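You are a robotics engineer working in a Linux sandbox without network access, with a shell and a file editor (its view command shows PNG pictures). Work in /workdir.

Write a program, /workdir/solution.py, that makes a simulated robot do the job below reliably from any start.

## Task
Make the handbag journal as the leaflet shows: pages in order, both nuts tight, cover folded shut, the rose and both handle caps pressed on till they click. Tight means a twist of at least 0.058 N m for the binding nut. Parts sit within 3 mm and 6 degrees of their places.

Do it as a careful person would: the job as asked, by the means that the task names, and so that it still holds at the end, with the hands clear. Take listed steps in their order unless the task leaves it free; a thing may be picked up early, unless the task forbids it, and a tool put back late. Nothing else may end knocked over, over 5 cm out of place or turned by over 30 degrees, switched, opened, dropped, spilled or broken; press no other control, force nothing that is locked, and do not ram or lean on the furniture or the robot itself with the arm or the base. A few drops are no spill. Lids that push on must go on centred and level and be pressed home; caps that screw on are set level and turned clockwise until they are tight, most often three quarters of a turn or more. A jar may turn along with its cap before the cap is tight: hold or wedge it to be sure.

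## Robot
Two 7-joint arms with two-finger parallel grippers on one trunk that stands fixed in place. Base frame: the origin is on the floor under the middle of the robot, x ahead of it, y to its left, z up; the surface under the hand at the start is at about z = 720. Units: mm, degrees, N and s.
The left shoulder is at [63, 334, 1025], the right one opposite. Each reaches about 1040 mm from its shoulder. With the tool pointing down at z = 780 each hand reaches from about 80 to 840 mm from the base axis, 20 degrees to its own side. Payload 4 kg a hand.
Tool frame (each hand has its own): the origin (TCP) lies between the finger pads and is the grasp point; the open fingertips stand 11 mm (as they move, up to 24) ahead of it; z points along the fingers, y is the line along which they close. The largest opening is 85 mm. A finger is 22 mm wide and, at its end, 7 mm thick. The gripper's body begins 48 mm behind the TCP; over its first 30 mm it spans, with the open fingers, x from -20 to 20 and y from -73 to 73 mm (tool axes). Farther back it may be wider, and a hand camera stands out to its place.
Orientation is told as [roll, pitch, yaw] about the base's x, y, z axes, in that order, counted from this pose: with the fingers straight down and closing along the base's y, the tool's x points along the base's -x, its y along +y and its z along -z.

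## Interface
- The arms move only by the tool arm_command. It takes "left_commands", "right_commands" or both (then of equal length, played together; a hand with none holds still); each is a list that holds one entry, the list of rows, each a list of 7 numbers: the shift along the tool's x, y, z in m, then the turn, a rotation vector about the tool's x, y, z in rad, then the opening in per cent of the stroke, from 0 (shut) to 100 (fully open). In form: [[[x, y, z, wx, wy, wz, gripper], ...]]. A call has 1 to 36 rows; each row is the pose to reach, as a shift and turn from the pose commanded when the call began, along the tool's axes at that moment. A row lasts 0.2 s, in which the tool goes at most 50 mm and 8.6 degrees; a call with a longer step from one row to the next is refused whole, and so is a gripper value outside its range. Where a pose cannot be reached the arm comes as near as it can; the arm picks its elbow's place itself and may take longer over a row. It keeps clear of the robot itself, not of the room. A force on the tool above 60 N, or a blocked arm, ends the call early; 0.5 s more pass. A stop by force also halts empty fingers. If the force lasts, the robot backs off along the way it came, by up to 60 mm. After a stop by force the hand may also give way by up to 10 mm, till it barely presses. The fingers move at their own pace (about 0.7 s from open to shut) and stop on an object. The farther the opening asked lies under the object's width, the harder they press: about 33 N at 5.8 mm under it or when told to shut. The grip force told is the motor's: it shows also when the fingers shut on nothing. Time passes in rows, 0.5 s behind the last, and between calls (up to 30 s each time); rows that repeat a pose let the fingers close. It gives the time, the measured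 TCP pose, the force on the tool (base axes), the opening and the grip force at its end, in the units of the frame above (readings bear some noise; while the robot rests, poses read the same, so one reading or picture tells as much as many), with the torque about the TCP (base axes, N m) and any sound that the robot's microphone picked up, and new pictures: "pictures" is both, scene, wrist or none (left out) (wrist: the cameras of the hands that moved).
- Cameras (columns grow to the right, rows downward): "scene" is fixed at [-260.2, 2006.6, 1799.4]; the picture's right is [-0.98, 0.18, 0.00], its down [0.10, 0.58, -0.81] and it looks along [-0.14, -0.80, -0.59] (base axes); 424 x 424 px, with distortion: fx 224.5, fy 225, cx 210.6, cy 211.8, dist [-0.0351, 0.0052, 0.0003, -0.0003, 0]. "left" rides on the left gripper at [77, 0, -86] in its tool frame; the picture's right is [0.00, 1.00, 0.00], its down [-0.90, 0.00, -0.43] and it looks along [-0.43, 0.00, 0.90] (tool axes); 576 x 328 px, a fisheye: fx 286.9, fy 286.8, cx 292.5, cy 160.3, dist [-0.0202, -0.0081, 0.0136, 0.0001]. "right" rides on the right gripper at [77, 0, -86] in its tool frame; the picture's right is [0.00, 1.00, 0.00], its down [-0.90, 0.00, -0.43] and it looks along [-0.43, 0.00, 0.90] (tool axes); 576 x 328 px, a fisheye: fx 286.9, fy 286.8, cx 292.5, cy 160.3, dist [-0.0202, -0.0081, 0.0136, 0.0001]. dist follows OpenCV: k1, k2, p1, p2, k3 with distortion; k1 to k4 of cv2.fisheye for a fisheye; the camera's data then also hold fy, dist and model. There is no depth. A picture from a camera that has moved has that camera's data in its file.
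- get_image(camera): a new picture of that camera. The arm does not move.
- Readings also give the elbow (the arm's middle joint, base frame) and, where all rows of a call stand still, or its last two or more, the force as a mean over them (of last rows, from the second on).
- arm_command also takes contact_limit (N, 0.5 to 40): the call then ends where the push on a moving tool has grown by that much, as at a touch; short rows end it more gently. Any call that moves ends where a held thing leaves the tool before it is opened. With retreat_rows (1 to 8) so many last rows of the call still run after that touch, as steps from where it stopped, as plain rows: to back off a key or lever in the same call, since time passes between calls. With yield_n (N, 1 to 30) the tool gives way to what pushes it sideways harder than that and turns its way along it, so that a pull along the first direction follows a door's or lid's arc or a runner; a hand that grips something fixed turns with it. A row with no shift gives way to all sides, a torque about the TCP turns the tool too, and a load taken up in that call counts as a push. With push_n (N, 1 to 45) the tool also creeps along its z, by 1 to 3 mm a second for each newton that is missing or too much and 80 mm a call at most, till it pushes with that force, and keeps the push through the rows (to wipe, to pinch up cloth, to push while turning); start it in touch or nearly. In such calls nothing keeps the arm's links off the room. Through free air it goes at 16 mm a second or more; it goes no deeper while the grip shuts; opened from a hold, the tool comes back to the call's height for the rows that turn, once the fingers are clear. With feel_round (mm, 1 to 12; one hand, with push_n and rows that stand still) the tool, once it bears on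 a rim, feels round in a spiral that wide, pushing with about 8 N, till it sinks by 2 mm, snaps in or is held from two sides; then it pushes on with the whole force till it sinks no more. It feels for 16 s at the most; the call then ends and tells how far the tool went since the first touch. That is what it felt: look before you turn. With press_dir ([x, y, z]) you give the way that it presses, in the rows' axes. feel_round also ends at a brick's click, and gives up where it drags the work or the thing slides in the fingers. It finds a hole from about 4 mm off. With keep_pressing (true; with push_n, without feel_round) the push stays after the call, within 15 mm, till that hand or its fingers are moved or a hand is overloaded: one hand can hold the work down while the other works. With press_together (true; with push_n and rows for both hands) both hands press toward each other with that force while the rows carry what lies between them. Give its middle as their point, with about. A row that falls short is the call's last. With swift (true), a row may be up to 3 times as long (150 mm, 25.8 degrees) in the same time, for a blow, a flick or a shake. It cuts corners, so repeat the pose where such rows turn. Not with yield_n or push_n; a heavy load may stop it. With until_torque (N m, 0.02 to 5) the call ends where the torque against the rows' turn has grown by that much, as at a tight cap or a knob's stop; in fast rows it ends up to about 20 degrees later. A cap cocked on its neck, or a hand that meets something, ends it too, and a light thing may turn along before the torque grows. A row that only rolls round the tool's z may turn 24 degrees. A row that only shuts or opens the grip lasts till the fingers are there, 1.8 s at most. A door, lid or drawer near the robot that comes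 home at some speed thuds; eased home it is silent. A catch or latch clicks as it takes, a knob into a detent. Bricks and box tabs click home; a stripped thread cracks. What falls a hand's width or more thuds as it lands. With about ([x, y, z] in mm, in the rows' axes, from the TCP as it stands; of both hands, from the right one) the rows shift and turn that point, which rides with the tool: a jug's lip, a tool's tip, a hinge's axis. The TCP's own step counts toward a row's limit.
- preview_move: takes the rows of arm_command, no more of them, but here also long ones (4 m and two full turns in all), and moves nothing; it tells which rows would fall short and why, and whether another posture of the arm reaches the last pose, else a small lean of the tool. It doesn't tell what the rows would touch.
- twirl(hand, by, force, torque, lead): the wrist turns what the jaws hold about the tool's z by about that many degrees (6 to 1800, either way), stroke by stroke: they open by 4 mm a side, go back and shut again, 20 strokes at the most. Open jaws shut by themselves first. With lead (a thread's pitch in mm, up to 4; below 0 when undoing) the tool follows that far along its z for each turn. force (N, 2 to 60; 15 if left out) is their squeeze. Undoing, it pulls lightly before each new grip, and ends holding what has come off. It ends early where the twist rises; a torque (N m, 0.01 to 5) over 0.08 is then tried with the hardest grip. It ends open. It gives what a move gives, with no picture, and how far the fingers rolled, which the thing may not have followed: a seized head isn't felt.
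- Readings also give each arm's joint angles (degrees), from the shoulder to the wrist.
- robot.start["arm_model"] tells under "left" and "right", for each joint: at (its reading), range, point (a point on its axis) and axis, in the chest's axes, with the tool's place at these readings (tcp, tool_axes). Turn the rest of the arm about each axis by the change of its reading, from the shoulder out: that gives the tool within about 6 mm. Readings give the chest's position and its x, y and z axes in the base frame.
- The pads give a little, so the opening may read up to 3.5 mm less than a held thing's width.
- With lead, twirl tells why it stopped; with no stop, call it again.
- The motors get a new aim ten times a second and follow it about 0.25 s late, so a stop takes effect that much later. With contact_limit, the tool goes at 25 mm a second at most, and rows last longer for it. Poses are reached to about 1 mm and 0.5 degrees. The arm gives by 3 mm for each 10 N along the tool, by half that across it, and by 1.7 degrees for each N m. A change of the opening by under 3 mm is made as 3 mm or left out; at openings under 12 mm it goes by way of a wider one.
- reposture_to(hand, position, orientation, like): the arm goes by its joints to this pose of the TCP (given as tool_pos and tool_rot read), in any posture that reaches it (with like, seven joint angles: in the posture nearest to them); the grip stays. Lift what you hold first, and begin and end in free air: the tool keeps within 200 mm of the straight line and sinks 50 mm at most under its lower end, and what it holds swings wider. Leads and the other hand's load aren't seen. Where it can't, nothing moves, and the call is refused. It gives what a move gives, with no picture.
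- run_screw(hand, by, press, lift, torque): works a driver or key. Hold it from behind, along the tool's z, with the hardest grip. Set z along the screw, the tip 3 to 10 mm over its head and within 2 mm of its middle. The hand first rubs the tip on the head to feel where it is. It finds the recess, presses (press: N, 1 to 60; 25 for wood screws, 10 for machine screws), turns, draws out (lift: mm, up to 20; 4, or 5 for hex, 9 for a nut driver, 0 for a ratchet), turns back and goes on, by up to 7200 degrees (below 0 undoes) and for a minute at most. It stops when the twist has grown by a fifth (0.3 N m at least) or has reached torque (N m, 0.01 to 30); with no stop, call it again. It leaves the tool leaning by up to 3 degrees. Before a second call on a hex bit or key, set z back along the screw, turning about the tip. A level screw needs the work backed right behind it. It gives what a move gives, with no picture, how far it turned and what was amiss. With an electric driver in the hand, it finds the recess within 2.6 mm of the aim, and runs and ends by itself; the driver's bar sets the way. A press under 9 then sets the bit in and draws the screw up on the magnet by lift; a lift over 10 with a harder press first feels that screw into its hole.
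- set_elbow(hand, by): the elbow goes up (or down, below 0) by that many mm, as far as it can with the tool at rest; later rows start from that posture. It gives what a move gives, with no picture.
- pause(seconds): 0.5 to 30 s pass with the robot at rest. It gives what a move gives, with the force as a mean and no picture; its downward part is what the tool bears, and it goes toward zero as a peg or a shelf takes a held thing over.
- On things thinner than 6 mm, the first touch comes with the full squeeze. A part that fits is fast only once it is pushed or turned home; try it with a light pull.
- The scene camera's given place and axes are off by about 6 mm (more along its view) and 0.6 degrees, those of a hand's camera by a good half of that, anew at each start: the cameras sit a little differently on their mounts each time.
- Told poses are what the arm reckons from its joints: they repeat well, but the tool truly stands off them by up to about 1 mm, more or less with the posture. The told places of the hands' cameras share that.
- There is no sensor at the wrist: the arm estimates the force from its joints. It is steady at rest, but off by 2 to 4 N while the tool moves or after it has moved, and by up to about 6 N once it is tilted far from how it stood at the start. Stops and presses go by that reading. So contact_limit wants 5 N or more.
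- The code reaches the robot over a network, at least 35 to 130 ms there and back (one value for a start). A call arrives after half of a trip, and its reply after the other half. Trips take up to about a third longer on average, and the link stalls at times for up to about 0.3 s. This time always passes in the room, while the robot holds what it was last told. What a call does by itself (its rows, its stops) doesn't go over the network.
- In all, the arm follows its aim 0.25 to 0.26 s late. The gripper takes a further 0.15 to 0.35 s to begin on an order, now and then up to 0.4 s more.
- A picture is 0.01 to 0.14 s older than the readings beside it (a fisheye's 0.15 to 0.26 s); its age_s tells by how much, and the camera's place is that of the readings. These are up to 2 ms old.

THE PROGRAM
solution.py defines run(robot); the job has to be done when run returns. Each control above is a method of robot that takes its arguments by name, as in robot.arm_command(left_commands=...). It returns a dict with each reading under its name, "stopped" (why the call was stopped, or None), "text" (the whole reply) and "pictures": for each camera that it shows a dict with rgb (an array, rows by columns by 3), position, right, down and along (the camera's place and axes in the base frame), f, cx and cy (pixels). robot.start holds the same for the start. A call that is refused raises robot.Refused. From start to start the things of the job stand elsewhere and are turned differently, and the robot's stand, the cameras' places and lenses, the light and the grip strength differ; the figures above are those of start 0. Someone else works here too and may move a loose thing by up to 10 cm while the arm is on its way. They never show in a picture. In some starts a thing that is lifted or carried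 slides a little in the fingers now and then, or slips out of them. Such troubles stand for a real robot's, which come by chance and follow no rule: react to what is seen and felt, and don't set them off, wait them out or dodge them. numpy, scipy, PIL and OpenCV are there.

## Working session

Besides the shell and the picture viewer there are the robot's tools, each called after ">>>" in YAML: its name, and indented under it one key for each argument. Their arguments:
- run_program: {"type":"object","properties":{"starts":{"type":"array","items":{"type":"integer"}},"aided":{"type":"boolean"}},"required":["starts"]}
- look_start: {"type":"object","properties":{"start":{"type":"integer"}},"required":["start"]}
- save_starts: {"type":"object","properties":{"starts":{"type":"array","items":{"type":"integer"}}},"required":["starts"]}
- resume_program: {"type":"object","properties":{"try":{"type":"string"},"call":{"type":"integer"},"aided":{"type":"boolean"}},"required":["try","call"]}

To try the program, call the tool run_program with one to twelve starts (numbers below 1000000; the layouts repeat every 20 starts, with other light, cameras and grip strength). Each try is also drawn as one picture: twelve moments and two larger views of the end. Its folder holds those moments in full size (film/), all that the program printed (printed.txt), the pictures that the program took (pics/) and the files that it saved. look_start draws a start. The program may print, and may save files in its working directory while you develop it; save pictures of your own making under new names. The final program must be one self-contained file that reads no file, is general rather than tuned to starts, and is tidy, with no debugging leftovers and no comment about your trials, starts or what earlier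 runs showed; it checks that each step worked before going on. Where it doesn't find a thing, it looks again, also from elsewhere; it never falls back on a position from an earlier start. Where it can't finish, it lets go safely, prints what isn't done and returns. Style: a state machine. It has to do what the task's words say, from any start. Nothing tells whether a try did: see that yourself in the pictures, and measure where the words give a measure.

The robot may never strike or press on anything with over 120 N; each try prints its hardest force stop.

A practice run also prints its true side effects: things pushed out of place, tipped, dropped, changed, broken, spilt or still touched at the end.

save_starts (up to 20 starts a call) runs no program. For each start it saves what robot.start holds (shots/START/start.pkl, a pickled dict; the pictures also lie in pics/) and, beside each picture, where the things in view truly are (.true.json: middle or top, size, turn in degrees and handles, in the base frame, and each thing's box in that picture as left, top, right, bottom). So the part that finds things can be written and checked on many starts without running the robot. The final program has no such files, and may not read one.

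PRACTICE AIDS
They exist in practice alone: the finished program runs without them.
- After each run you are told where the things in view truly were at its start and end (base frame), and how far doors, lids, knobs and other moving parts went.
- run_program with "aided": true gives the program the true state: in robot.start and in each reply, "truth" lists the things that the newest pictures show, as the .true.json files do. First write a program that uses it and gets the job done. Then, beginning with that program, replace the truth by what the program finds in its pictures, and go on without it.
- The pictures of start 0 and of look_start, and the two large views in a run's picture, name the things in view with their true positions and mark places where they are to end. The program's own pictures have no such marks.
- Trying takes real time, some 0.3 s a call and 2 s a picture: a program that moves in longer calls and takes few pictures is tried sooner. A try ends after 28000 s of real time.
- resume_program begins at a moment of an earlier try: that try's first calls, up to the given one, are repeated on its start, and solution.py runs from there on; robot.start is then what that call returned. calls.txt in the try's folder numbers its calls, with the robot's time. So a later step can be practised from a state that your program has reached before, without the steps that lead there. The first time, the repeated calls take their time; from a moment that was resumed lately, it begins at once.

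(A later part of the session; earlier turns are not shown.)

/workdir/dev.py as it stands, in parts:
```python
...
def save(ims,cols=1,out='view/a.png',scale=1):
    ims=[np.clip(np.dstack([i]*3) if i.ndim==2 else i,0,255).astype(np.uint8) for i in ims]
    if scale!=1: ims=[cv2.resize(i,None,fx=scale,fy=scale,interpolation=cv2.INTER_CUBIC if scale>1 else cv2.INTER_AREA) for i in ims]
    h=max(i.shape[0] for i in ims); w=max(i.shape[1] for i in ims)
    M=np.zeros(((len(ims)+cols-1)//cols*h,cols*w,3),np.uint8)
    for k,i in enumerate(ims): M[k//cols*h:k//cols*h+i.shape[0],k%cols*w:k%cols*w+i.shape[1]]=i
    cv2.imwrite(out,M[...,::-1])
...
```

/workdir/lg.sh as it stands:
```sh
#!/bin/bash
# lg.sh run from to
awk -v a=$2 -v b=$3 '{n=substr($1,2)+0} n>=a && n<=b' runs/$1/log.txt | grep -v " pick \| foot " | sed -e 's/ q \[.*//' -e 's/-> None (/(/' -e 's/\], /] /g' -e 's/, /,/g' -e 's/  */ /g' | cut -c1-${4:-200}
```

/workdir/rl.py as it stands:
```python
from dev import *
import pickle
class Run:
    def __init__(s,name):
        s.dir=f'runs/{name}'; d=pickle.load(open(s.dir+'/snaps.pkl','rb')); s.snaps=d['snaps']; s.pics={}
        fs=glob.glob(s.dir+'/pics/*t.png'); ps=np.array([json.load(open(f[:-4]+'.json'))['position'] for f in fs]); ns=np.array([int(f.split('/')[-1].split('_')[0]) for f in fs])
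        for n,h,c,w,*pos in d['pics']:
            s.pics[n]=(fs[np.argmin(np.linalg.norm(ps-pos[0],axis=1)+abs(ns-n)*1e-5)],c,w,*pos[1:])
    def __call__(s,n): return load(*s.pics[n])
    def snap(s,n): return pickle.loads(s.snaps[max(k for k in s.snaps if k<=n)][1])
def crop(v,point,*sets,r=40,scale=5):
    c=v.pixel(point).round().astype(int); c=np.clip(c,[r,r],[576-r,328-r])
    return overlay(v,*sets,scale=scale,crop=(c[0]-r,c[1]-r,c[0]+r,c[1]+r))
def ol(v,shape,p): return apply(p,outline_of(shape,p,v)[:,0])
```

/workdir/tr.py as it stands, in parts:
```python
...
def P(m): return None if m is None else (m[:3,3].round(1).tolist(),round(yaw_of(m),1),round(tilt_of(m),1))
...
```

>>> run_program:
  starts: [224,225,227,230,231,233,234,235,236,238,241,242]

```text
start 224: the program ran to its end; ended at 559 s after 197 calls; force stops 0; side effects: none; picture: runs/034_start224/film.png
truly, at the start (base frame, mm): journal cover middle [554.0, 60.0, 753.0], turned -91.0 degrees; board page middle [389.0, 83.0, 735.0], turned -91.0 degrees; board page middle [387.0, -102.0, 735.0], turned -91.0 degrees; board page middle [392.0, 268.0, 735.0], turned -91.0 degrees; board page middle [388.0, -10.0, 735.0], turned -91.0 degrees; board page middle [390.0, 175.0, 735.0], turned -91.0 degrees; bead handle middle [561.0, -229.0, 736.0], turned -151.0 degrees; binding nut middle [425.0, 364.0, 730.0], turned 59.0 degrees; binding nut middle [577.0, 252.0, 730.0], turned 157.0 degrees; rose button middle [387.0, 410.0, 732.0], turned 40.0 degrees; handle cap middle [415.0, -282.0, 732.0], turned 89.0 degrees; handle cap middle [372.0, -302.0, 732.0], turned 54.0 degrees; journal cover front panel middle [555.0, 183.0, 735.0], turned to -0.0 degrees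 (shut 90.0, open 0.0); journal cover flap middle [552.0, -47.0, 735.0], turned to -0.0 degrees (shut 90.0, open 0.0); journal cover top strip middle [553.0, -5.0, 735.0], turned to -0.0 degrees (shut 90.0, open 0.0); handle rest middle [530.0, -235.0, 730.0], turned -91.0 degrees
truly, at the end (base frame, mm): journal cover middle [455.0, -98.0, 754.0], turned 114.0 degrees; board page middle [463.0, -115.0, 739.0], turned 111.0 degrees; board page middle [461.0, -116.0, 747.0], turned 116.0 degrees; board page middle [390.0, 175.0, 735.0], turned -91.0 degrees; binding nut middle [425.0, 364.0, 730.0], turned 59.0 degrees; binding nut middle [577.0, 252.0, 730.0], turned 157.0 degrees; rose button middle [387.0, 410.0, 732.0], turned 40.0 degrees; page rest middle [389.0, 79.0, 730.0], turned -91.0 degrees; project board middle [484.0, 82.0, 723.0], turned -91.0 degrees; pressing block middle [554.0, 76.0, 730.0], turned -91.0 degrees; journal cover flap middle [411.0, -1.0, 735.0], turned to 0.8 degrees (shut 90.0, open 0.0); journal cover top strip middle [429.0, -40.0, 735.0], turned to 0.8 degrees (shut 90.0, open 0.0)
truly, parts that move: journal cover front panel turns from 90 (shut) to 0 (open) degrees: -0 at the start, -0 to 2.2 on the way, 2.2 at the end; journal cover flap turns from 90 (shut) to 0 (open) degrees: -0 at the start, -0 to 0.8 on the way, 0.8 at the end; journal cover top strip turns from 90 (shut) to 0 (open) degrees: -0 at the start, -0 to 0.8 on the way, 0.8 at the end; journal cover spine turns from 90 (shut) to 0 (open) degrees: 0 at the start, 0 to 4.5 on the way, 4.5 at the end
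SURVEY@0 SEAT_COVE@2 CALIBRATE@3 SEAT_COVE@32 CALIBRATE@33 STACK_PAG@33 STACK_PAG@51 STACK_PAG@68 STACK_PAG@85 Trouble while stacking the pages: the cover is not where it was
SEAT_COVE@108 Trouble while laying the cover on the block: the handle was not found
SEAT_COVE@118 Trouble while laying the cover on the block: the handle was not found
SEAT_COVE@129 Trouble while laying the cover on the block: the handle was not found
SEAT_COVE@140 Trouble while laying the cover on the block: the handle was not found
SEAT_COVE@151 Trouble while laying the cover on the block: the handle was not found
SEAT_COVE@162 Trouble while laying the cover on the block: the handle was not found
SEAT_COVE@173 Trouble while laying the cover on the block: the handle was not found
SEAT_COVE@184 Trouble while laying the cover on the block: the handle was not found
end 197 557.6 real 520
QUIT

start 225: the program ran to its end; ended at 1065 s after 486 calls; force stops 0; side effects: none; picture: runs/034_start225/film.png
truly, at the start (base frame, mm): journal cover middle [595.0, 59.0, 753.0], turned -90.0 degrees; board page middle [430.0, 80.0, 735.0], turned -90.0 degrees; board page middle [430.0, -105.0, 735.0], turned -90.0 degrees; board page middle [430.0, 265.0, 735.0], turned -90.0 degrees; board page middle [430.0, -13.0, 735.0], turned -90.0 degrees; board page middle [430.0, 172.0, 735.0], turned -90.0 degrees; bead handle middle [584.0, -284.0, 732.0], turned -47.0 degrees; binding nut middle [450.0, 314.0, 730.0], turned -73.0 degrees; binding nut middle [602.0, 394.0, 730.0], turned 108.0 degrees; rose button middle [535.0, 270.0, 732.0], turned -22.0 degrees; handle cap middle [569.0, -145.0, 732.0], turned -36.0 degrees; handle cap middle [369.0, -259.0, 732.0], turned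 87.0 degrees; journal cover flap middle [595.0, -48.0, 735.0], turned to -0.0 degrees (shut 90.0, open 0.0); journal cover front panel middle [595.0, 182.0, 735.0], turned to -0.0 degrees (shut 90.0, open 0.0); journal cover top strip middle [595.0, -6.0, 735.0], turned to -0.0 degrees (shut 90.0, open 0.0); handle rest middle [575.0, -236.0, 730.0], turned -90.0 degrees
truly, at the end (base frame, mm): journal cover middle [605.0, 60.0, 752.0], turned -86.0 degrees; bead handle middle [610.0, -22.0, 739.0], turned -87.0 degrees; rose button middle [606.0, 38.0, 769.0], turned 33.0 degrees; handle rest middle [576.0, -236.0, 730.0], turned -90.0 degrees
truly, parts that move: journal cover flap turns from 90 (shut) to 0 (open) degrees: -0 at the start, -0.1 to 99.2 on the way, 93.1 at the end; journal cover front panel turns from 90 (shut) to 0 (open) degrees: -0 at the start, -0.1 to 96 on the way, 87.1 at the end; journal cover top strip turns from 90 (shut) to 0 (open) degrees: -0 at the start, -0.1 to 93.5 on the way, 86.2 at the end; journal cover spine turns from 90 (shut) to 0 (open) degrees: 0 at the start, 0 to 101.1 on the way, 92.6 at the end
SURVEY@0 SEAT_COVE@3 CALIBRATE@4 SEAT_COVE@33 CALIBRATE@34 STACK_PAG@34 STACK_PAG@55 STACK_PAG@72 STACK_PAG@89 STACK_PAG@106 STACK_PAG@123 SET_NUTS@123 SET_NUTS@146 SET_NUTS@170 TIGHTEN_N@170 TIGHTEN_N@225 TIGHTEN_N@275 MAKE_ROOM@275 FOLD_FRON@287 FOLD_FLAP@320 PRESS_ROS@340 LAY_HANDL@377 LAY_HANDL@394 PRESS_CAP@396 PRESS_CAP@435 PRESS_CAP@475 CHECK@475 The journal is finished.
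end 486 1065.4 real 2292

start 227: the program ran to its end; ended at 1016 s after 486 calls; force stops 0; side effects: none; picture: runs/034_start227/film.png
truly, at the start (base frame, mm): journal cover middle [501.0, -74.0, 753.0], turned -89.0 degrees; board page middle [336.0, -55.0, 735.0], turned -89.0 degrees; board page middle [339.0, -240.0, 735.0], turned -89.0 degrees; board page middle [333.0, 129.0, 735.0], turned -89.0 degrees; board page middle [338.0, -148.0, 735.0], turned -89.0 degrees; board page middle [334.0, 37.0, 735.0], turned -89.0 degrees; bead handle middle [472.0, -311.0, 735.0], turned -44.0 degrees; binding nut middle [432.0, 294.0, 730.0], turned 74.0 degrees; binding nut middle [535.0, 270.0, 730.0], turned 159.0 degrees; rose button middle [446.0, 222.0, 732.0], turned 166.0 degrees; handle cap middle [251.0, -66.0, 726.0], turned -38.0 degrees; handle cap middle [292.0, -308.0, 732.0], turned 143.0 degrees; journal cover flap middle [503.0, -181.0, 735.0], turned to -0.0 degrees (shut 90.0, open 0.0); journal cover top strip middle [502.0, -139.0, 735.0], turned to -0.0 degrees (shut 90.0, open 0.0); handle rest middle [486.0, -369.0, 730.0], turned -89.0 degrees; journal cover front panel middle [499.0, 49.0, 735.0], turned to -0.0 degrees (shut 90.0, open 0.0)
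truly, at the end (base frame, mm): journal cover middle [507.0, -73.0, 752.0], turned -88.0 degrees; bead handle middle [511.0, -156.0, 739.0], turned -88.0 degrees; rose button middle [508.0, -95.0, 769.0], turned -152.0 degrees; handle cap middle [441.0, -110.0, 747.0], turned -45.0 degrees; handle rest middle [487.0, -369.0, 730.0], turned -89.0 degrees; journal cover top strip middle [509.0, -125.0, 748.0], turned to 86.2 degrees (shut 90.0, open 0.0)
truly, parts that move: journal cover flap turns from 90 (shut) to 0 (open) degrees: -0 at the start, -0.1 to 99.2 on the way, 93.1 at the end; journal cover top strip turns from 90 (shut) to 0 (open) degrees: -0 at the start, -0.1 to 96.7 on the way, 86.2 at the end; journal cover front panel turns from 90 (shut) to 0 (open) degrees: -0 at the start, -0.1 to 96.7 on the way, 88.3 at the end; journal cover spine turns from 90 (shut) to 0 (open) degrees: 0 at the start, 0 to 97.3 on the way, 91.4 at the end
SURVEY@0 SEAT_COVE@2 CALIBRATE@3 SEAT_COVE@32 CALIBRATE@33 STACK_PAG@33 STACK_PAG@51 STACK_PAG@68 STACK_PAG@85 STACK_PAG@102 STACK_PAG@119 SET_NUTS@119 SET_NUTS@144 SET_NUTS@166 TIGHTEN_N@166 TIGHTEN_N@221 TIGHTEN_N@271 MAKE_ROOM@271 MAKE_ROOM@296 FOLD_FRON@306 FOLD_FLAP@340 PRESS_ROS@359 LAY_HANDL@385 LAY_HANDL@402 PRESS_CAP@404 PRESS_CAP@437 PRESS_CAP@475 CHECK@475 The journal is finished.
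end 486 1016.0 real 2132

start 230: the program ran to its end; ended at 1131 s after 512 calls; force stops 0; side effects: none; picture: runs/034_start230/film.png
truly, at the start (base frame, mm): journal cover middle [517.0, 242.0, 751.0], turned -88.0 degrees; board page middle [334.0, -8.0, 735.0], turned -90.0 degrees; board page middle [335.0, -193.0, 735.0], turned -90.0 degrees; board page middle [333.0, 177.0, 735.0], turned -90.0 degrees; board page middle [334.0, -100.0, 735.0], turned -90.0 degrees; board page middle [333.0, 85.0, 735.0], turned -90.0 degrees; bead handle middle [513.0, -268.0, 735.0], turned 117.0 degrees; binding nut middle [337.0, 349.0, 730.0], turned -21.0 degrees; rose button middle [347.0, 306.0, 732.0], turned -14.0 degrees; handle cap middle [272.0, -325.0, 732.0], turned 144.0 degrees; handle cap middle [315.0, -259.0, 732.0], turned 119.0 degrees; journal cover front panel middle [512.0, 365.0, 733.0], turned to -0.2 degrees (shut 90.0, open 0.0); journal cover spine middle [513.0, 306.0, 733.0], turned to -0.2 degrees (shut 90.0, open 0.0); pressing block middle [499.0, -11.0, 730.0], turned -90.0 degrees; project board middle [429.0, -7.0, 723.0], turned -90.0 degrees; page rest middle [334.0, -12.0, 730.0], turned -90.0 degrees
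truly, at the end (base frame, mm): journal cover middle [502.0, -29.0, 752.0], turned -89.0 degrees; bead handle middle [504.0, -111.0, 739.0], turned -89.0 degrees; rose button middle [503.0, -51.0, 769.0], turned 47.0 degrees; handle rest middle [481.0, -323.0, 730.0], turned -90.0 degrees
truly, parts that move: journal cover front panel turns from 90 (shut) to 0 (open) degrees: -0.2 at the start, -0.2 to 95.6 on the way, 87.6 at the end; journal cover spine turns from 90 (shut) to 0 (open) degrees: -0.2 at the start, -0.2 to 99.3 on the way, 92.1 at the end; journal cover top strip turns from 90 (shut) to 0 (open) degrees: -0.1 at the start, -0.1 to 94.5 on the way, 86.3 at the end; journal cover flap turns from 90 (shut) to 0 (open) degrees: -0 at the start, -0.1 to 99.1 on the way, 93 at the end
SURVEY@0 SEAT_COVE@4 SEAT_COVE@22 CALIBRATE@23 SEAT_COVE@52 CALIBRATE@53 STACK_PAG@53 STACK_PAG@71 STACK_PAG@88 STACK_PAG@105 STACK_PAG@122 STACK_PAG@139 SET_NUTS@139 SET_NUTS@162 SET_NUTS@186 TIGHTEN_N@186 TIGHTEN_N@241 TIGHTEN_N@291 MAKE_ROOM@291 MAKE_ROOM@316 FOLD_FRON@326 FOLD_FLAP@361 PRESS_ROS@380 LAY_HANDL@405 LAY_HANDL@422 PRESS_CAP@424 PRESS_CAP@458 PRESS_CAP@501 CHECK@501 The journal is finished.
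end 512 1131.2 real 2335

start 231: the program ran to its end; ended at 1107 s after 495 calls; force stops 0; side effects: hj cover flap is still touched; picture: runs/034_start231/film.png
truly, at the start (base frame, mm): journal cover middle [552.0, 64.0, 749.0], turned 71.0 degrees; board page middle [386.0, -105.0, 735.0], turned -88.0 degrees; board page middle [392.0, -290.0, 735.0], turned -88.0 degrees; board page middle [381.0, 80.0, 735.0], turned -88.0 degrees; board page middle [389.0, -197.0, 735.0], turned -88.0 degrees; board page middle [384.0, -12.0, 735.0], turned -88.0 degrees; bead handle middle [545.0, -259.0, 736.0], turned 145.0 degrees; binding nut middle [478.0, 222.0, 730.0], turned 143.0 degrees; binding nut middle [592.0, 230.0, 730.0], turned -149.0 degrees; rose button middle [377.0, 251.0, 732.0], turned 136.0 degrees; handle cap middle [357.0, -437.0, 732.0], turned -165.0 degrees; handle cap middle [314.0, -392.0, 726.0], turned -94.0 degrees; pressing block middle [551.0, -104.0, 730.0], turned -88.0 degrees; journal cover front panel middle [511.0, -53.0, 738.0], turned to -0.5 degrees (shut 90.0, open 0.0); project board middle [481.0, -102.0, 723.0], turned -88.0 degrees; journal cover spine middle [531.0, 3.0, 735.0], turned to 0.0 degrees (shut 90.0, open 0.0)
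truly, at the end (base frame, mm): journal cover middle [559.0, -128.0, 752.0], turned -88.0 degrees; bead handle middle [543.0, -422.0, 736.0], turned 150.0 degrees; journal cover flap middle [560.0, -152.0, 759.0], turned to 99.1 degrees (shut 90.0, open 0.0); journal cover top strip middle [561.0, -179.0, 748.0], turned to 86.7 degrees (shut 90.0, open 0.0); journal cover front panel middle [559.0, -124.0, 755.0], turned to 92.8 degrees (shut 90.0, open 0.0); pressing block middle [557.0, -109.0, 730.0], turned -88.0 degrees; project board middle [482.0, -103.0, 723.0], turned -88.0 degrees; journal cover spine middle [557.0, -78.0, 747.0], turned to 93.8 degrees (shut 90.0, open 0.0); page rest middle [387.0, -109.0, 730.0], turned -88.0 degrees; handle rest middle [541.0, -417.0, 730.0], turned -88.0 degrees; handbag journal leaflet middle [804.0, -131.0, 853.0], turned -90.0 degrees
truly, parts that move: journal cover front panel turns from 90 (shut) to 0 (open) degrees: -0.5 at the start, -0.5 to 98.3 on the way, 92.8 at the end; journal cover spine turns from 90 (shut) to 0 (open) degrees: 0 at the start, 0 to 97.1 on the way, 93.8 at the end; journal cover flap turns from 90 (shut) to 0 (open) degrees: 1.3 at the start, -0.1 to 99.1 on the way, 99.1 at the end; journal cover top strip turns from 90 (shut) to 0 (open) degrees: 2.8 at the start, -0.1 to 93.8 on the way, 86.7 at the end
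SURVEY@0 SEAT_COVE@3 SEAT_COVE@19 SEAT_COVE@39 CALIBRATE@41 SEAT_COVE@70 SEAT_COVE@87 CALIBRATE@88 STACK_PAG@88 STACK_PAG@106 STACK_PAG@123 STACK_PAG@140 STACK_PAG@157 STACK_PAG@174 SET_NUTS@174 Trouble while setting the nuts on their posts: the nut has slid in the fingers
SET_NUTS@209 SET_NUTS@232 SET_NUTS@255 TIGHTEN_N@255 TIGHTEN_N@310 TIGHTEN_N@360 MAKE_ROOM@360 FOLD_FRON@372 FOLD_FLAP@406 PRESS_ROS@425 Trouble while pressing the rose on: the left arm stopped: stopped in row 7 (left hand): the held thing left the tool; the commanded pose is now the measured one
PRESS_ROS@442 Trouble while pressing the rose on: no loose rose was found
PRESS_ROS@463 Trouble while pressing the rose on: no loose rose was found
PRESS_ROS@468 Trouble while pressing the rose on: no loose rose was found
PRESS_ROS@473 Trouble while pressing the rose on: no loose rose was found
PRESS_ROS@478 Trouble while pressing the rose on: no loose rose was found
PRESS_ROS@483 Trouble while pressing the rose on: no loose rose was found
PRESS_ROS@488 Trouble while pressing the rose on: no loose rose was found
end 495 1106.1 real 2357
QUIT

start 233: the program ran to its end; ended at 989 s after 461 calls; force stops 0; side effects: none; picture: runs/034_start233/film.png
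truly, at the start (base frame, mm): journal cover middle [501.0, 94.0, 753.0], turned -88.0 degrees; board page middle [335.0, 110.0, 735.0], turned -88.0 degrees; board page middle [341.0, -75.0, 735.0], turned -88.0 degrees; board page middle [330.0, 295.0, 735.0], turned -88.0 degrees; board page middle [338.0, 18.0, 735.0], turned -88.0 degrees; board page middle [332.0, 203.0, 735.0], turned -88.0 degrees; bead handle middle [513.0, -286.0, 733.0], turned 55.0 degrees; binding nut middle [282.0, 381.0, 730.0], turned -58.0 degrees; binding nut middle [506.0, 471.0, 730.0], turned 74.0 degrees; rose button middle [312.0, 462.0, 732.0], turned -98.0 degrees; handle cap middle [288.0, -234.0, 732.0], turned 86.0 degrees; handle cap middle [320.0, -278.0, 732.0], turned 34.0 degrees; journal cover flap middle [504.0, -13.0, 735.0], turned to -0.0 degrees (shut 90.0, open 0.0); journal cover front panel middle [497.0, 217.0, 735.0], turned to -0.0 degrees (shut 90.0, open 0.0); journal cover top strip middle [503.0, 29.0, 735.0], turned to -0.0 degrees (shut 90.0, open 0.0); handle rest middle [490.0, -201.0, 730.0], turned -88.0 degrees
truly, at the end (base frame, mm): journal cover middle [505.0, 96.0, 752.0], turned -87.0 degrees; rose button middle [506.0, 75.0, 769.0], turned -171.0 degrees; handle rest middle [490.0, -201.0, 730.0], turned -88.0 degrees; journal cover spine middle [503.0, 147.0, 747.0], turned to 92.1 degrees (shut 90.0, open 0.0); project board middle [431.0, 113.0, 723.0], turned -88.0 degrees
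truly, parts that move: journal cover flap turns from 90 (shut) to 0 (open) degrees: -0 at the start, -0.1 to 99.2 on the way, 93.1 at the end; journal cover front panel turns from 90 (shut) to 0 (open) degrees: -0 at the start, -0.1 to 92.8 on the way, 87.6 at the end; journal cover top strip turns from 90 (shut) to 0 (open) degrees: -0 at the start, -0.1 to 93 on the way, 86.2 at the end; journal cover spine turns from 90 (shut) to 0 (open) degrees: 0 at the start, 0 to 95.2 on the way, 92.1 at the end
SURVEY@0 SEAT_COVE@2 CALIBRATE@3 SEAT_COVE@32 CALIBRATE@33 STACK_PAG@33 STACK_PAG@51 STACK_PAG@68 STACK_PAG@85 STACK_PAG@102 STACK_PAG@119 SET_NUTS@119 SET_NUTS@142 SET_NUTS@167 TIGHTEN_N@167 TIGHTEN_N@222 TIGHTEN_N@272 MAKE_ROOM@272 FOLD_FRON@285 FOLD_FLAP@319 PRESS_ROS@338 LAY_HANDL@366 LAY_HANDL@383 PRESS_CAP@385 PRESS_CAP@416 PRESS_CAP@450 CHECK@450 The journal is finished.
end 461 988.7 real 2173

start 234: the program ran to its end; ended at 1112 s after 529 calls; force stops 0; side effects: none; picture: runs/034_start234/film.png
truly, at the start (base frame, mm): journal cover middle [584.0, 130.0, 753.0], turned -89.0 degrees; board page middle [419.0, 147.0, 735.0], turned -89.0 degrees; board page middle [423.0, -38.0, 735.0], turned -89.0 degrees; board page middle [414.0, 332.0, 735.0], turned -89.0 degrees; board page middle [421.0, 54.0, 735.0], turned -89.0 degrees; board page middle [416.0, 239.0, 735.0], turned -89.0 degrees; bead handle middle [577.0, -96.0, 736.0], turned 27.0 degrees; binding nut middle [520.0, 517.0, 730.0], turned -157.0 degrees; binding nut middle [576.0, 360.0, 730.0], turned 166.0 degrees; rose button middle [421.0, 510.0, 732.0], turned 50.0 degrees; handle cap middle [462.0, -166.0, 732.0], turned 159.0 degrees; handle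 cap middle [379.0, -181.0, 732.0], turned -142.0 degrees; page rest middle [419.0, 143.0, 730.0], turned -89.0 degrees; journal cover flap middle [587.0, 23.0, 735.0], turned to -0.0 degrees (shut 90.0, open 0.0); journal cover top strip middle [586.0, 65.0, 735.0], turned to -0.0 degrees (shut 90.0, open 0.0); handle rest middle [571.0, -166.0, 730.0], turned -89.0 degrees
truly, at the end (base frame, mm): journal cover middle [591.0, 129.0, 752.0], turned -86.0 degrees; bead handle middle [597.0, 47.0, 739.0], turned -86.0 degrees; rose button middle [593.0, 107.0, 769.0], turned 69.0 degrees; page rest middle [420.0, 142.0, 730.0], turned -89.0 degrees; journal cover spine middle [588.0, 180.0, 747.0], turned to 92.5 degrees (shut 90.0, open 0.0); project board middle [515.0, 149.0, 723.0], turned -89.0 degrees; handle rest middle [572.0, -166.0, 730.0], turned -89.0 degrees
truly, parts that move: journal cover flap turns from 90 (shut) to 0 (open) degrees: -0 at the start, -0.1 to 99.1 on the way, 93.1 at the end; journal cover top strip turns from 90 (shut) to 0 (open) degrees: -0 at the start, -0.1 to 93.6 on the way, 86.2 at the end; journal cover front panel turns from 90 (shut) to 0 (open) degrees: -0 at the start, -0 to 95.6 on the way, 87.1 at the end; journal cover spine turns from 90 (shut) to 0 (open) degrees: 0 at the start, 0 to 100.1 on the way, 92.5 at the end
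SURVEY@0 SEAT_COVE@2 CALIBRATE@3 SEAT_COVE@32 CALIBRATE@33 STACK_PAG@33 STACK_PAG@51 STACK_PAG@68 STACK_PAG@85 STACK_PAG@102 Trouble while stacking the pages: the left arm stopped: stopped in row 3 (left hand): the held thing left the tool; the commanded pose is now the measured one
STACK_PAG@112 Trouble while stacking the pages: the left arm stopped: stopped in row 8 (left hand): the held thing left the tool; the commanded pose is now the measured one
STACK_PAG@123 STACK_PAG@142 SET_NUTS@142 Trouble while setting the nuts on their posts: the fingers did not close on the part
SET_NUTS@159 SET_NUTS@184 Trouble while setting the nuts on their posts: the left arm stopped: stopped in row 3 (left hand): the held thing left the tool; the commanded pose is now the measured one
SET_NUTS@200 SET_NUTS@221 TIGHTEN_N@221 TIGHTEN_N@276 TIGHTEN_N@326 MAKE_ROOM@326 FOLD_FRON@338 FOLD_FLAP@372 PRESS_ROS@392 LAY_HANDL@429 Trouble while laying the handle on its pins: the right arm stopped: stopped in row 5 (right hand): the held thing left the tool; the commanded pose is now the measured one
LAY_HANDL@441 Trouble while laying the handle on its pins: the right arm stopped: stopped in row 4 (right hand): the held thing left the tool; the commanded pose is now the measured one
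LAY_HANDL@453 LAY_HANDL@469 PRESS_CAP@471 PRESS_CAP@496 PRESS_CAP@518 CHECK@518 The journal is finished.
end 529 1112.3 real 2406

start 235: the program ran to its end; ended at 987 s after 460 calls; force stops 0; side effects: none; picture: runs/034_start235/film.png
truly, at the start (base frame, mm): journal cover middle [510.0, 227.0, 746.0], turned 85.0 degrees; board page middle [328.0, -2.0, 735.0], turned -90.0 degrees; board page middle [329.0, -187.0, 735.0], turned -90.0 degrees; board page middle [326.0, 183.0, 735.0], turned -90.0 degrees; board page middle [329.0, -95.0, 735.0], turned -90.0 degrees; board page middle [327.0, 90.0, 735.0], turned -90.0 degrees; bead handle middle [564.0, -372.0, 729.0], turned -155.0 degrees; binding nut middle [356.0, 368.0, 730.0], turned 58.0 degrees; rose button middle [358.0, 297.0, 732.0], turned -90.0 degrees; handle cap middle [411.0, -419.0, 726.0], turned 102.0 degrees; handle cap middle [296.0, -322.0, 732.0], turned -172.0 degrees; page rest middle [328.0, -6.0, 730.0], turned -90.0 degrees; journal cover flap middle [520.0, 333.0, 734.0], turned to 2.4 degrees (shut 90.0, open 0.0); project board middle [423.0, -1.0, 723.0], turned -90.0 degrees; pressing block middle [493.0, -5.0, 730.0], turned -90.0 degrees; journal cover top strip middle [516.0, 292.0, 729.0], turned to 5.5 degrees (shut 90.0, open 0.0)
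truly, at the end (base frame, mm): journal cover middle [496.0, -23.0, 752.0], turned -90.0 degrees; bead handle middle [496.0, -105.0, 739.0], turned -90.0 degrees; rose button middle [496.0, -45.0, 769.0], turned -30.0 degrees; handle rest middle [476.0, -317.0, 730.0], turned -90.0 degrees
truly, parts that move: journal cover flap turns from 90 (shut) to 0 (open) degrees: 2.4 at the start, -0.1 to 99.2 on the way, 93.1 at the end; journal cover top strip turns from 90 (shut) to 0 (open) degrees: 5.5 at the start, -0.1 to 93.9 on the way, 86.2 at the end; journal cover spine turns from 90 (shut) to 0 (open) degrees: 4.5 at the start, 0.1 to 99.8 on the way, 92 at the end; journal cover front panel turns from 90 (shut) to 0 (open) degrees: 2.6 at the start, 0.4 to 96.7 on the way, 87.7 at the end
SURVEY@0 SEAT_COVE@4 SEAT_COVE@22 CALIBRATE@23 SEAT_COVE@52 CALIBRATE@53 STACK_PAG@53 STACK_PAG@71 STACK_PAG@88 STACK_PAG@105 STACK_PAG@122 STACK_PAG@139 SET_NUTS@139 SET_NUTS@162 SET_NUTS@186 TIGHTEN_N@186 TIGHTEN_N@241 TIGHTEN_N@291 MAKE_ROOM@291 FOLD_FRON@303 FOLD_FLAP@337 PRESS_ROS@357 LAY_HANDL@383 LAY_HANDL@400 PRESS_CAP@402 PRESS_CAP@425 PRESS_CAP@449 CHECK@449 The journal is finished.
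end 460 987.3 real 2017

start 236: the program ran to its end; ended at 1758 s after 720 calls; force stops 0; side effects: none; picture: runs/034_start236/film.png
truly, at the start (base frame, mm): journal cover middle [601.0, 44.0, 753.0], turned -88.0 degrees; board page middle [435.0, 60.0, 735.0], turned -88.0 degrees; board page middle [442.0, -125.0, 735.0], turned -88.0 degrees; board page middle [429.0, 245.0, 735.0], turned -88.0 degrees; board page middle [439.0, -33.0, 735.0], turned -88.0 degrees; board page middle [432.0, 152.0, 735.0], turned -88.0 degrees; bead handle middle [672.0, -263.0, 733.0], turned 130.0 degrees; binding nut middle [350.0, 351.0, 727.0], turned 85.0 degrees; binding nut middle [591.0, 284.0, 730.0], turned -130.0 degrees; rose button middle [414.0, 415.0, 732.0], turned -163.0 degrees; handle cap middle [516.0, -88.0, 732.0], turned -79.0 degrees; handle cap middle [384.0, -270.0, 732.0], turned 47.0 degrees; journal cover flap middle [605.0, -63.0, 735.0], turned to -0.0 degrees (shut 90.0, open 0.0); journal cover front panel middle [597.0, 167.0, 735.0], turned to -0.0 degrees (shut 90.0, open 0.0); journal cover top strip middle [603.0, -21.0, 735.0], turned to -0.0 degrees (shut 90.0, open 0.0); handle rest middle [591.0, -251.0, 730.0], turned -88.0 degrees
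truly, at the end (base frame, mm): journal cover middle [602.0, 45.0, 753.0], turned -88.0 degrees; board page middle [601.0, 65.0, 737.0], turned -88.0 degrees; board page middle [600.0, 65.0, 740.0], turned -88.0 degrees; board page middle [601.0, 66.0, 743.0], turned -88.0 degrees; board page middle [601.0, 66.0, 746.0], turned -88.0 degrees; board page middle [600.0, 66.0, 749.0], turned -87.0 degrees; bead handle middle [672.0, -263.0, 733.0], turned 130.0 degrees; handle cap middle [516.0, -88.0, 732.0], turned -79.0 degrees; handle cap middle [384.0, -270.0, 732.0], turned 47.0 degrees; handle rest middle [591.0, -251.0, 730.0], turned -88.0 degrees; journal cover flap middle [605.0, -62.0, 735.0], turned to -0.0 degrees (shut 90.0, open 0.0); journal cover top strip middle [604.0, -20.0, 735.0], turned to 0.2 degrees (shut 90.0, open 0.0); pressing block middle [601.0, 61.0, 730.0], turned -88.0 degrees; project board middle [530.0, 63.0, 723.0], turned -88.0 degrees; page rest middle [436.0, 56.0, 730.0], turned -88.0 degrees; journal cover spine middle [599.0, 109.0, 735.0], turned to 0.1 degrees (shut 90.0, open 0.0)
truly, parts that move: journal cover flap turns from 90 (shut) to 0 (open) degrees: -0 at the start, -0 to -0 on the way, -0 at the end; journal cover front panel turns from 90 (shut) to 0 (open) degrees: -0 at the start, -0 to -0 on the way, -0 at the end; journal cover top strip turns from 90 (shut) to 0 (open) degrees: -0 at the start, -0 to 0.2 on the way, 0.2 at the end; journal cover spine turns from 90 (shut) to 0 (open) degrees: 0 at the start, 0 to 0.1 on the way, 0.1 at the end
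SURVEY@0 SEAT_COVE@2 CALIBRATE@3 SEAT_COVE@32 CALIBRATE@33 STACK_PAG@33 STACK_PAG@51 STACK_PAG@68 STACK_PAG@85 STACK_PAG@102 STACK_PAG@119 SET_NUTS@119 SET_NUTS@143 Trouble while setting the nuts on their posts: the nut is not where it was
SET_NUTS@194 Trouble while setting the nuts on their posts: the nut is not where it was
SET_NUTS@210 Trouble while setting the nuts on their posts: the nut is not where it was
SET_NUTS@316 Trouble while setting the nuts on their posts: no loose nut was found
SET_NUTS@458 Trouble while setting the nuts on their posts: the nut is not where it was
SET_NUTS@570 Trouble while setting the nuts on their posts: no loose nut was found
end 720 1752.2 real 1390
QUIT

start 238: the program ran to its end; ended at 1620 s after 691 calls; force stops 0; side effects: none; picture: runs/034_start238/film.png
truly, at the start (base frame, mm): journal cover middle [635.0, 137.0, 753.0], turned 108.0 degrees; board page middle [480.0, 30.0, 735.0], turned -90.0 degrees; board page middle [480.0, -155.0, 735.0], turned -90.0 degrees; board page middle [480.0, 215.0, 735.0], turned -90.0 degrees; board page middle [480.0, -62.0, 735.0], turned -90.0 degrees; board page middle [480.0, 123.0, 735.0], turned -90.0 degrees; bead handle middle [667.0, -219.0, 735.0], turned 136.0 degrees; binding nut middle [611.0, 369.0, 730.0], turned 34.0 degrees; binding nut middle [695.0, 314.0, 730.0], turned -58.0 degrees; rose button middle [515.0, 373.0, 732.0], turned -137.0 degrees; handle cap middle [540.0, -217.0, 732.0], turned 176.0 degrees; handle cap middle [513.0, -370.0, 726.0], turned -175.0 degrees; page rest middle [480.0, 26.0, 730.0], turned -90.0 degrees; journal cover flap middle [602.0, 239.0, 734.0], turned to -0.0 degrees (shut 90.0, open 0.0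); project board middle [575.0, 30.0, 723.0], turned -90.0 degrees; journal cover top strip middle [615.0, 199.0, 735.0], turned to -0.1 degrees (shut 90.0, open 0.0)
truly, at the end (base frame, mm): journal cover middle [652.0, 5.0, 752.0], turned -87.0 degrees; bead handle middle [656.0, -77.0, 739.0], turned -87.0 degrees; rose button middle [653.0, -17.0, 769.0], turned -62.0 degrees; handle cap middle [721.0, -26.0, 747.0], turned -113.0 degrees; handle rest middle [626.0, -286.0, 730.0], turned -90.0 degrees
truly, parts that move: journal cover flap turns from 90 (shut) to 0 (open) degrees: -0 at the start, -0.1 to 99.1 on the way, 93.1 at the end; journal cover top strip turns from 90 (shut) to 0 (open) degrees: -0.1 at the start, -0.1 to 86.7 on the way, 86.3 at the end; journal cover spine turns from 90 (shut) to 0 (open) degrees: -0.1 at the start, -0.1 to 96.6 on the way, 90 at the end; journal cover front panel turns from 90 (shut) to 0 (open) degrees: -0 at the start, -0.1 to 98.5 on the way, 89.6 at the end
SURVEY@0 SEAT_COVE@3 SEAT_COVE@21 CALIBRATE@23 SEAT_COVE@52 CALIBRATE@53 STACK_PAG@53 Trouble while stacking the pages: the left arm stopped: stopped in row 3 (left hand): the held thing left the tool; the commanded pose is now the measured one
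STACK_PAG@70 Trouble while stacking the pages: the kraft page was not found
STACK_PAG@82 STACK_PAG@84 STACK_PAG@101 STACK_PAG@118 STACK_PAG@135 STACK_PAG@152 SET_NUTS@152 SET_NUTS@176 SET_NUTS@212 TIGHTEN_N@212 TIGHTEN_N@267 TIGHTEN_N@317 MAKE_ROOM@317 MAKE_ROOM@341 FOLD_FRON@351 FOLD_FLAP@385 PRESS_ROS@404 LAY_HANDL@440 LAY_HANDL@457 PRESS_CAP@459 PRESS_CAP@491 Trouble while pressing the caps on: no loose cap was found
PRESS_CAP@511 Trouble while pressing the caps on: no loose cap was found
PRESS_CAP@530 Trouble while pressing the caps on: no loose cap was found
PRESS_CAP@549 Trouble while pressing the caps on: the cap is not where it was
PRESS_CAP@571 Trouble while pressing the caps on: no loose cap was found
PRESS_CAP@589 Trouble while pressing the caps on: no loose cap was found
PRESS_CAP@608 Trouble while pressing the caps on: no loose cap was found
PRESS_CAP@627 PRESS_CAP@680 CHECK@680 The journal is finished.
end 691 1620.0 real 2646

start 241: the program ran to its end; ended at 1020 s after 474 calls; force stops 0; side effects: none; picture: runs/034_start241/film.png
truly, at the start (base frame, mm): journal cover middle [593.0, 351.0, 749.0], turned 80.0 degrees; board page middle [437.0, 194.0, 735.0], turned -90.0 degrees; board page middle [436.0, 9.0, 735.0], turned -90.0 degrees; board page middle [438.0, 379.0, 735.0], turned -90.0 degrees; board page middle [437.0, 102.0, 735.0], turned -90.0 degrees; board page middle [438.0, 287.0, 735.0], turned -90.0 degrees; bead handle middle [580.0, -165.0, 733.0], turned -59.0 degrees; binding nut middle [525.0, 475.0, 730.0], turned 47.0 degrees; binding nut middle [658.0, 515.0, 730.0], turned 75.0 degrees; rose button middle [379.0, 491.0, 732.0], turned 118.0 degrees; handle cap middle [527.0, 15.0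, 732.0], turned 103.0 degrees; handle cap middle [407.0, -104.0, 732.0], turned 50.0 degrees; journal cover flap middle [612.0, 454.0, 727.0], turned to 1.3 degrees (shut 90.0, open 0.0); page rest middle [437.0, 190.0, 730.0], turned -90.0 degrees; journal cover top strip middle [604.0, 413.0, 728.0], turned to 2.7 degrees (shut 90.0, open 0.0); project board middle [532.0, 194.0, 723.0], turned -90.0 degrees
truly, at the end (base frame, mm): journal cover middle [609.0, 174.0, 752.0], turned -87.0 degrees; bead handle middle [613.0, 92.0, 739.0], turned -87.0 degrees; rose button middle [610.0, 152.0, 769.0], turned -177.0 degrees; page rest middle [439.0, 190.0, 730.0], turned -90.0 degrees; journal cover spine middle [606.0, 226.0, 747.0], turned to 87.4 degrees (shut 90.0, open 0.0); project board middle [534.0, 194.0, 723.0], turned -90.0 degrees; journal cover front panel middle [608.0, 180.0, 761.0], turned to 92.2 degrees (shut 90.0, open 0.0); pressing block middle [614.0, 193.0, 730.0], turned -90.0 degrees; journal cover flap middle [610.0, 150.0, 763.0], turned to 93.1 degrees (shut 90.0, open 0.0)
truly, parts that move: journal cover flap turns from 90 (shut) to 0 (open) degrees: 1.3 at the start, -0.1 to 99.1 on the way, 93.1 at the end; journal cover top strip turns from 90 (shut) to 0 (open) degrees: 2.7 at the start, -0.1 to 92.7 on the way, 86.2 at the end; journal cover spine turns from 90 (shut) to 0 (open) degrees: -0.9 at the start, -0.9 to 100.7 on the way, 87.4 at the end; journal cover front panel turns from 90 (shut) to 0 (open) degrees: -0.4 at the start, -0.5 to 94.6 on the way, 92.2 at the end
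SURVEY@0 SEAT_COVE@3 SEAT_COVE@21 CALIBRATE@22 SEAT_COVE@51 CALIBRATE@52 STACK_PAG@52 STACK_PAG@70 STACK_PAG@87 STACK_PAG@104 STACK_PAG@121 STACK_PAG@138 SET_NUTS@138 SET_NUTS@161 SET_NUTS@185 TIGHTEN_N@185 TIGHTEN_N@240 TIGHTEN_N@290 MAKE_ROOM@290 FOLD_FRON@305 FOLD_FLAP@338 PRESS_ROS@357 LAY_HANDL@382 LAY_HANDL@399 PRESS_CAP@401 PRESS_CAP@426 PRESS_CAP@463 CHECK@463 The journal is finished.
end 474 1019.9 real 2251

start 242: the program ran to its end; ended at 1073 s after 486 calls; force stops 0; side effects: none; picture: runs/034_start242/film.png
truly, at the start (base frame, mm): journal cover middle [544.0, 44.0, 751.0], turned 97.0 degrees; board page middle [380.0, -87.0, 735.0], turned -90.0 degrees; board page middle [382.0, -272.0, 735.0], turned -90.0 degrees; board page middle [379.0, 98.0, 735.0], turned -90.0 degrees; board page middle [381.0, -179.0, 735.0], turned -90.0 degrees; board page middle [380.0, 6.0, 735.0], turned -90.0 degrees; bead handle middle [539.0, -269.0, 736.0], turned 162.0 degrees; binding nut middle [366.0, 249.0, 730.0], turned -30.0 degrees; binding nut middle [521.0, 248.0, 730.0], turned -84.0 degrees; rose button middle [417.0, 216.0, 732.0], turned 17.0 degrees; handle cap middle [406.0, -326.0, 732.0], turned 78.0 degrees; handle cap middle [336.0, -423.0, 732.0], turned -16.0 degrees; journal cover front panel middle [558.0, -80.0, 740.0], turned to -0.3 degrees (shut 90.0, open 0.0); pressing block middle [545.0, -90.0, 730.0], turned -90.0 degrees; project board middle [475.0, -86.0, 723.0], turned -90.0 degrees; journal cover flap middle [532.0, 149.0, 728.0], turned to 0.5 degrees (shut 90.0, open 0.0)
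truly, at the end (base frame, mm): journal cover middle [555.0, -110.0, 752.0], turned -88.0 degrees; bead handle middle [557.0, -192.0, 739.0], turned -88.0 degrees; rose button middle [555.0, -132.0, 769.0], turned 64.0 degrees; handle rest middle [528.0, -402.0, 730.0], turned -90.0 degrees; journal cover top strip middle [556.0, -161.0, 748.0], turned to 86.2 degrees (shut 90.0, open 0.0); journal cover flap middle [555.0, -134.0, 763.0], turned to 93.1 degrees (shut 90.0, open 0.0)
truly, parts that move: journal cover front panel turns from 90 (shut) to 0 (open) degrees: -0.3 at the start, -0.3 to 91.9 on the way, 87.1 at the end; journal cover flap turns from 90 (shut) to 0 (open) degrees: 0.5 at the start, -0.1 to 99.1 on the way, 93.1 at the end; journal cover top strip turns from 90 (shut) to 0 (open) degrees: 0.9 at the start, -0.2 to 93.2 on the way, 86.2 at the end; journal cover spine turns from 90 (shut) to 0 (open) degrees: -0.8 at the start, -0.9 to 98.6 on the way, 92.5 at the end
SURVEY@0 SEAT_COVE@3 SEAT_COVE@19 SEAT_COVE@39 CALIBRATE@40 SEAT_COVE@69 CALIBRATE@70 STACK_PAG@70 STACK_PAG@91 STACK_PAG@108 STACK_PAG@125 STACK_PAG@142 STACK_PAG@159 SET_NUTS@159 SET_NUTS@182 SET_NUTS@206 TIGHTEN_N@206 TIGHTEN_N@261 TIGHTEN_N@311 MAKE_ROOM@311 FOLD_FRON@323 FOLD_FLAP@356 PRESS_ROS@376 LAY_HANDL@401 LAY_HANDL@418 PRESS_CAP@420 PRESS_CAP@453 PRESS_CAP@475 CHECK@475 The journal is finished.
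end 486 1073.4 real 2304
```

```bash
cd /workdir; ./lg.sh 034_start224 66 112 210
```

```text
[68 144s] fit_cover V68 ([554.0,60.2,734.8] 89.4,0.0) -> ([553.9,60.1,734.8] 89.4,0.0)
[68 144s] fit_page V68 ([554.1,81.1,740.8] 89.4,0.0) -> ([555.0,81.3,741.6] 89.4,1.1)
[68 144s] == STACK_PAGES real 148
[71 149s] fit_page V71 ([391.7,267.8,737.1] 89.3,0.0) -> ([391.7,267.9,736.9] 89.2,0.7)
[73 152s] left touch ([351.7,268.4,760.9] -0.8,180.0) ([351.7,268.4,749.0] -0.8,180.0) -> False ([351.8,267.8,749.3] -1.0,179.8) w 66.4 F [1.3,-1.2,0.4]
[75 155s] left grip 52.0 ([351.7,267.6,752.2] -1.0,179.8) w 53.6 F [1.7,-0.2,-0.9]
[78 160s] likeliest ['V78'] -> ([552.9,78.9,782.4] 89.2,0.0)
[78 160s] fit_page V78 ([552.9,78.9,782.4] 89.2,0.0) -> ([553.4,79.1,782.6] 90.1,0.5)
[78 160s] fit_cover V78 ([553.9,60.1,734.8] 89.4,0.0) -> ([554.0,59.8,734.8] 89.4,0.0)
[80 164s] left touch ([514.2,81.7,776.9] -1.7,179.7) ([514.2,81.7,761.9] -1.7,179.7) -> False ([514.7,81.3,762.1] -1.9,179.3) w 53.6 F [0.5,-0.8,1.2]
[81 166s] left grip 63.6 ([514.6,81.3,762.1] -1.9,179.3) w 63.6 F [0.6,-0.8,1.5]
[85 171s] fit_cover V85 ([554.0,59.8,734.8] 89.4,0.0) -> ([554.3,59.8,734.8] 89.3,0.0)
[85 171s] fit_page V85 ([554.5,80.8,743.8] 89.3,0.0) -> ([554.6,80.1,744.3] 88.9,1.3)
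[85 171s] == STACK_PAGES real 172
[88 175s] fit_page V88 ([388.5,-9.5,737.5] 89.2,0.0) -> ([388.2,-9.8,737.0] 89.2,0.2)
[90 179s] left touch ([348.2,-9.2,761.0] -0.8,180.0) ([348.2,-9.2,749.2] -0.8,180.0) -> False ([348.0,-9.3,749.4] -0.8,179.8) w 66.4 F [-0.8,-0.3,-0.8]
[92 181s] left grip 52.0 ([347.9,-9.3,752.9] -0.8,179.8) w 53.6 F [0.4,-1.3,-0.9]
[95 186s] likeliest ['V95'] -> ([553.9,81.2,782.2] 89.2,0.0)
[95 186s] fit_page V95 ([553.9,81.2,782.2] 89.2,0.0) -> ([554.3,81.0,783.0] 89.6,0.2)
[95 186s] fit_cover V95 ([554.3,59.8,734.8] 89.3,0.0) -> ([554.1,60.1,734.8] 89.4,0.0)
[97 190s] left touch ([514.1,82.0,776.9] -1.0,179.9) ([514.1,82.0,764.9] -1.0,179.9) -> False ([514.7,81.5,764.7] -1.3,179.8) w 53.6 F [-0.2,-0.7,-0.7]
[98 191s] left grip 63.6 ([514.9,81.5,765.0] -1.3,179.9) w 63.2 F [-0.3,-0.8,-1.4]
[102 196s] fit_cover V102 ([554.1,60.1,734.8] 89.4,0.0) -> None
[104 199s] fit_cover V104 ([554.1,60.1,734.8] 89.4,0.0) -> None
[106 201s] fit_cover V106 ([554.1,60.1,734.8] 89.4,0.0) -> None
[106 201s] XX Trouble the cover is not where it was
[107 202s] left grip 91.2 ([511.6,81.5,796.2] -1.4,179.7) w 85.2 F [0.8,-1.2,0.0]
[108 204s] == SEAT_COVER real 202
[109 205s] spot_cover V109 -> [([453.0,-101.0,734.0] -66.0,0.0),0.36]
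[109 205s] fit_cover V109 ([453.0,-101.0,734.0] -66.0,0.0) -> ([455.4,-97.9,738.6] -65.4,2.5)
[111 214s] spot_handle V111 -> [([546.9,-208.3,736.0] 154.0,0.0),0.35]
[111 214s] spot_handle V111 -> [([594.3,-193.2,754.0] 54.0,0.0),0.3]
[112 217s] spot_handle V112 -> [([550.1,-200.1,736.0] 134.0,0.0),0.34]
[112 217s] spot_handle V112 -> [([553.1,-185.1,754.0] 134.0,0.0),0.3]
```

View /workdir/runs/034_start224/film.png

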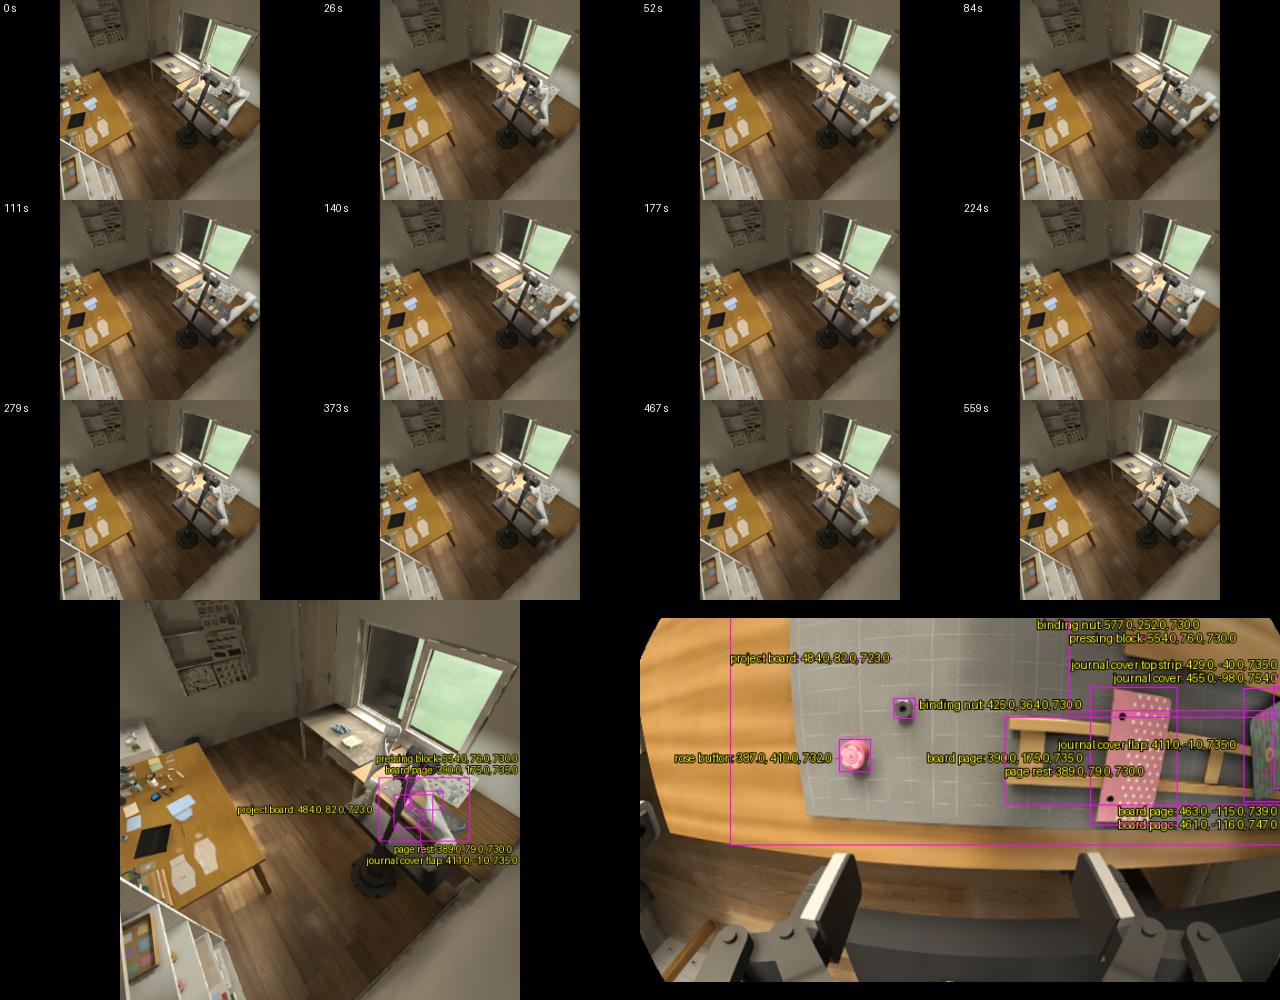

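```bash
cd /workdir; sed -n 94,108p runs/034_start224/calls.txt | cut -c1-220; python3 - <<'E'
from rl import *
r=Run('034_start224')
for n in (95,102,104,106,109): print(n,P(r(n).hand))
save([r(n).rgb for n in (85,95,102,104,106,109)],cols=2)
E
```

```text
94 184.3 s arm_command
95 185.7 s arm_command
96 187.6 s arm_command
97 189.8 s arm_command
98 191.2 s arm_command
99 192.4 s arm_command
100 193.4 s arm_command
101 194.7 s arm_command
102 196.2 s arm_command
103 197.1 s arm_command
104 198.7 s arm_command
105 199.9 s arm_command
106 201.3 s arm_command
107 202.2 s arm_command
108 203.7 s arm_command
95 ([514.1, 81.7, 798.1], -0.8, 179.78)
102 ([511.5, 82.1, 796.4], -1.4, 179.68)
104 ([532.1, 80.8, 876.3], -1.4, 179.68)
106 ([511.6, 81.5, 796.1], -1.4, 179.68)
109 ([556.6, 80.9, 913.3], 0.1, 179.9)
```

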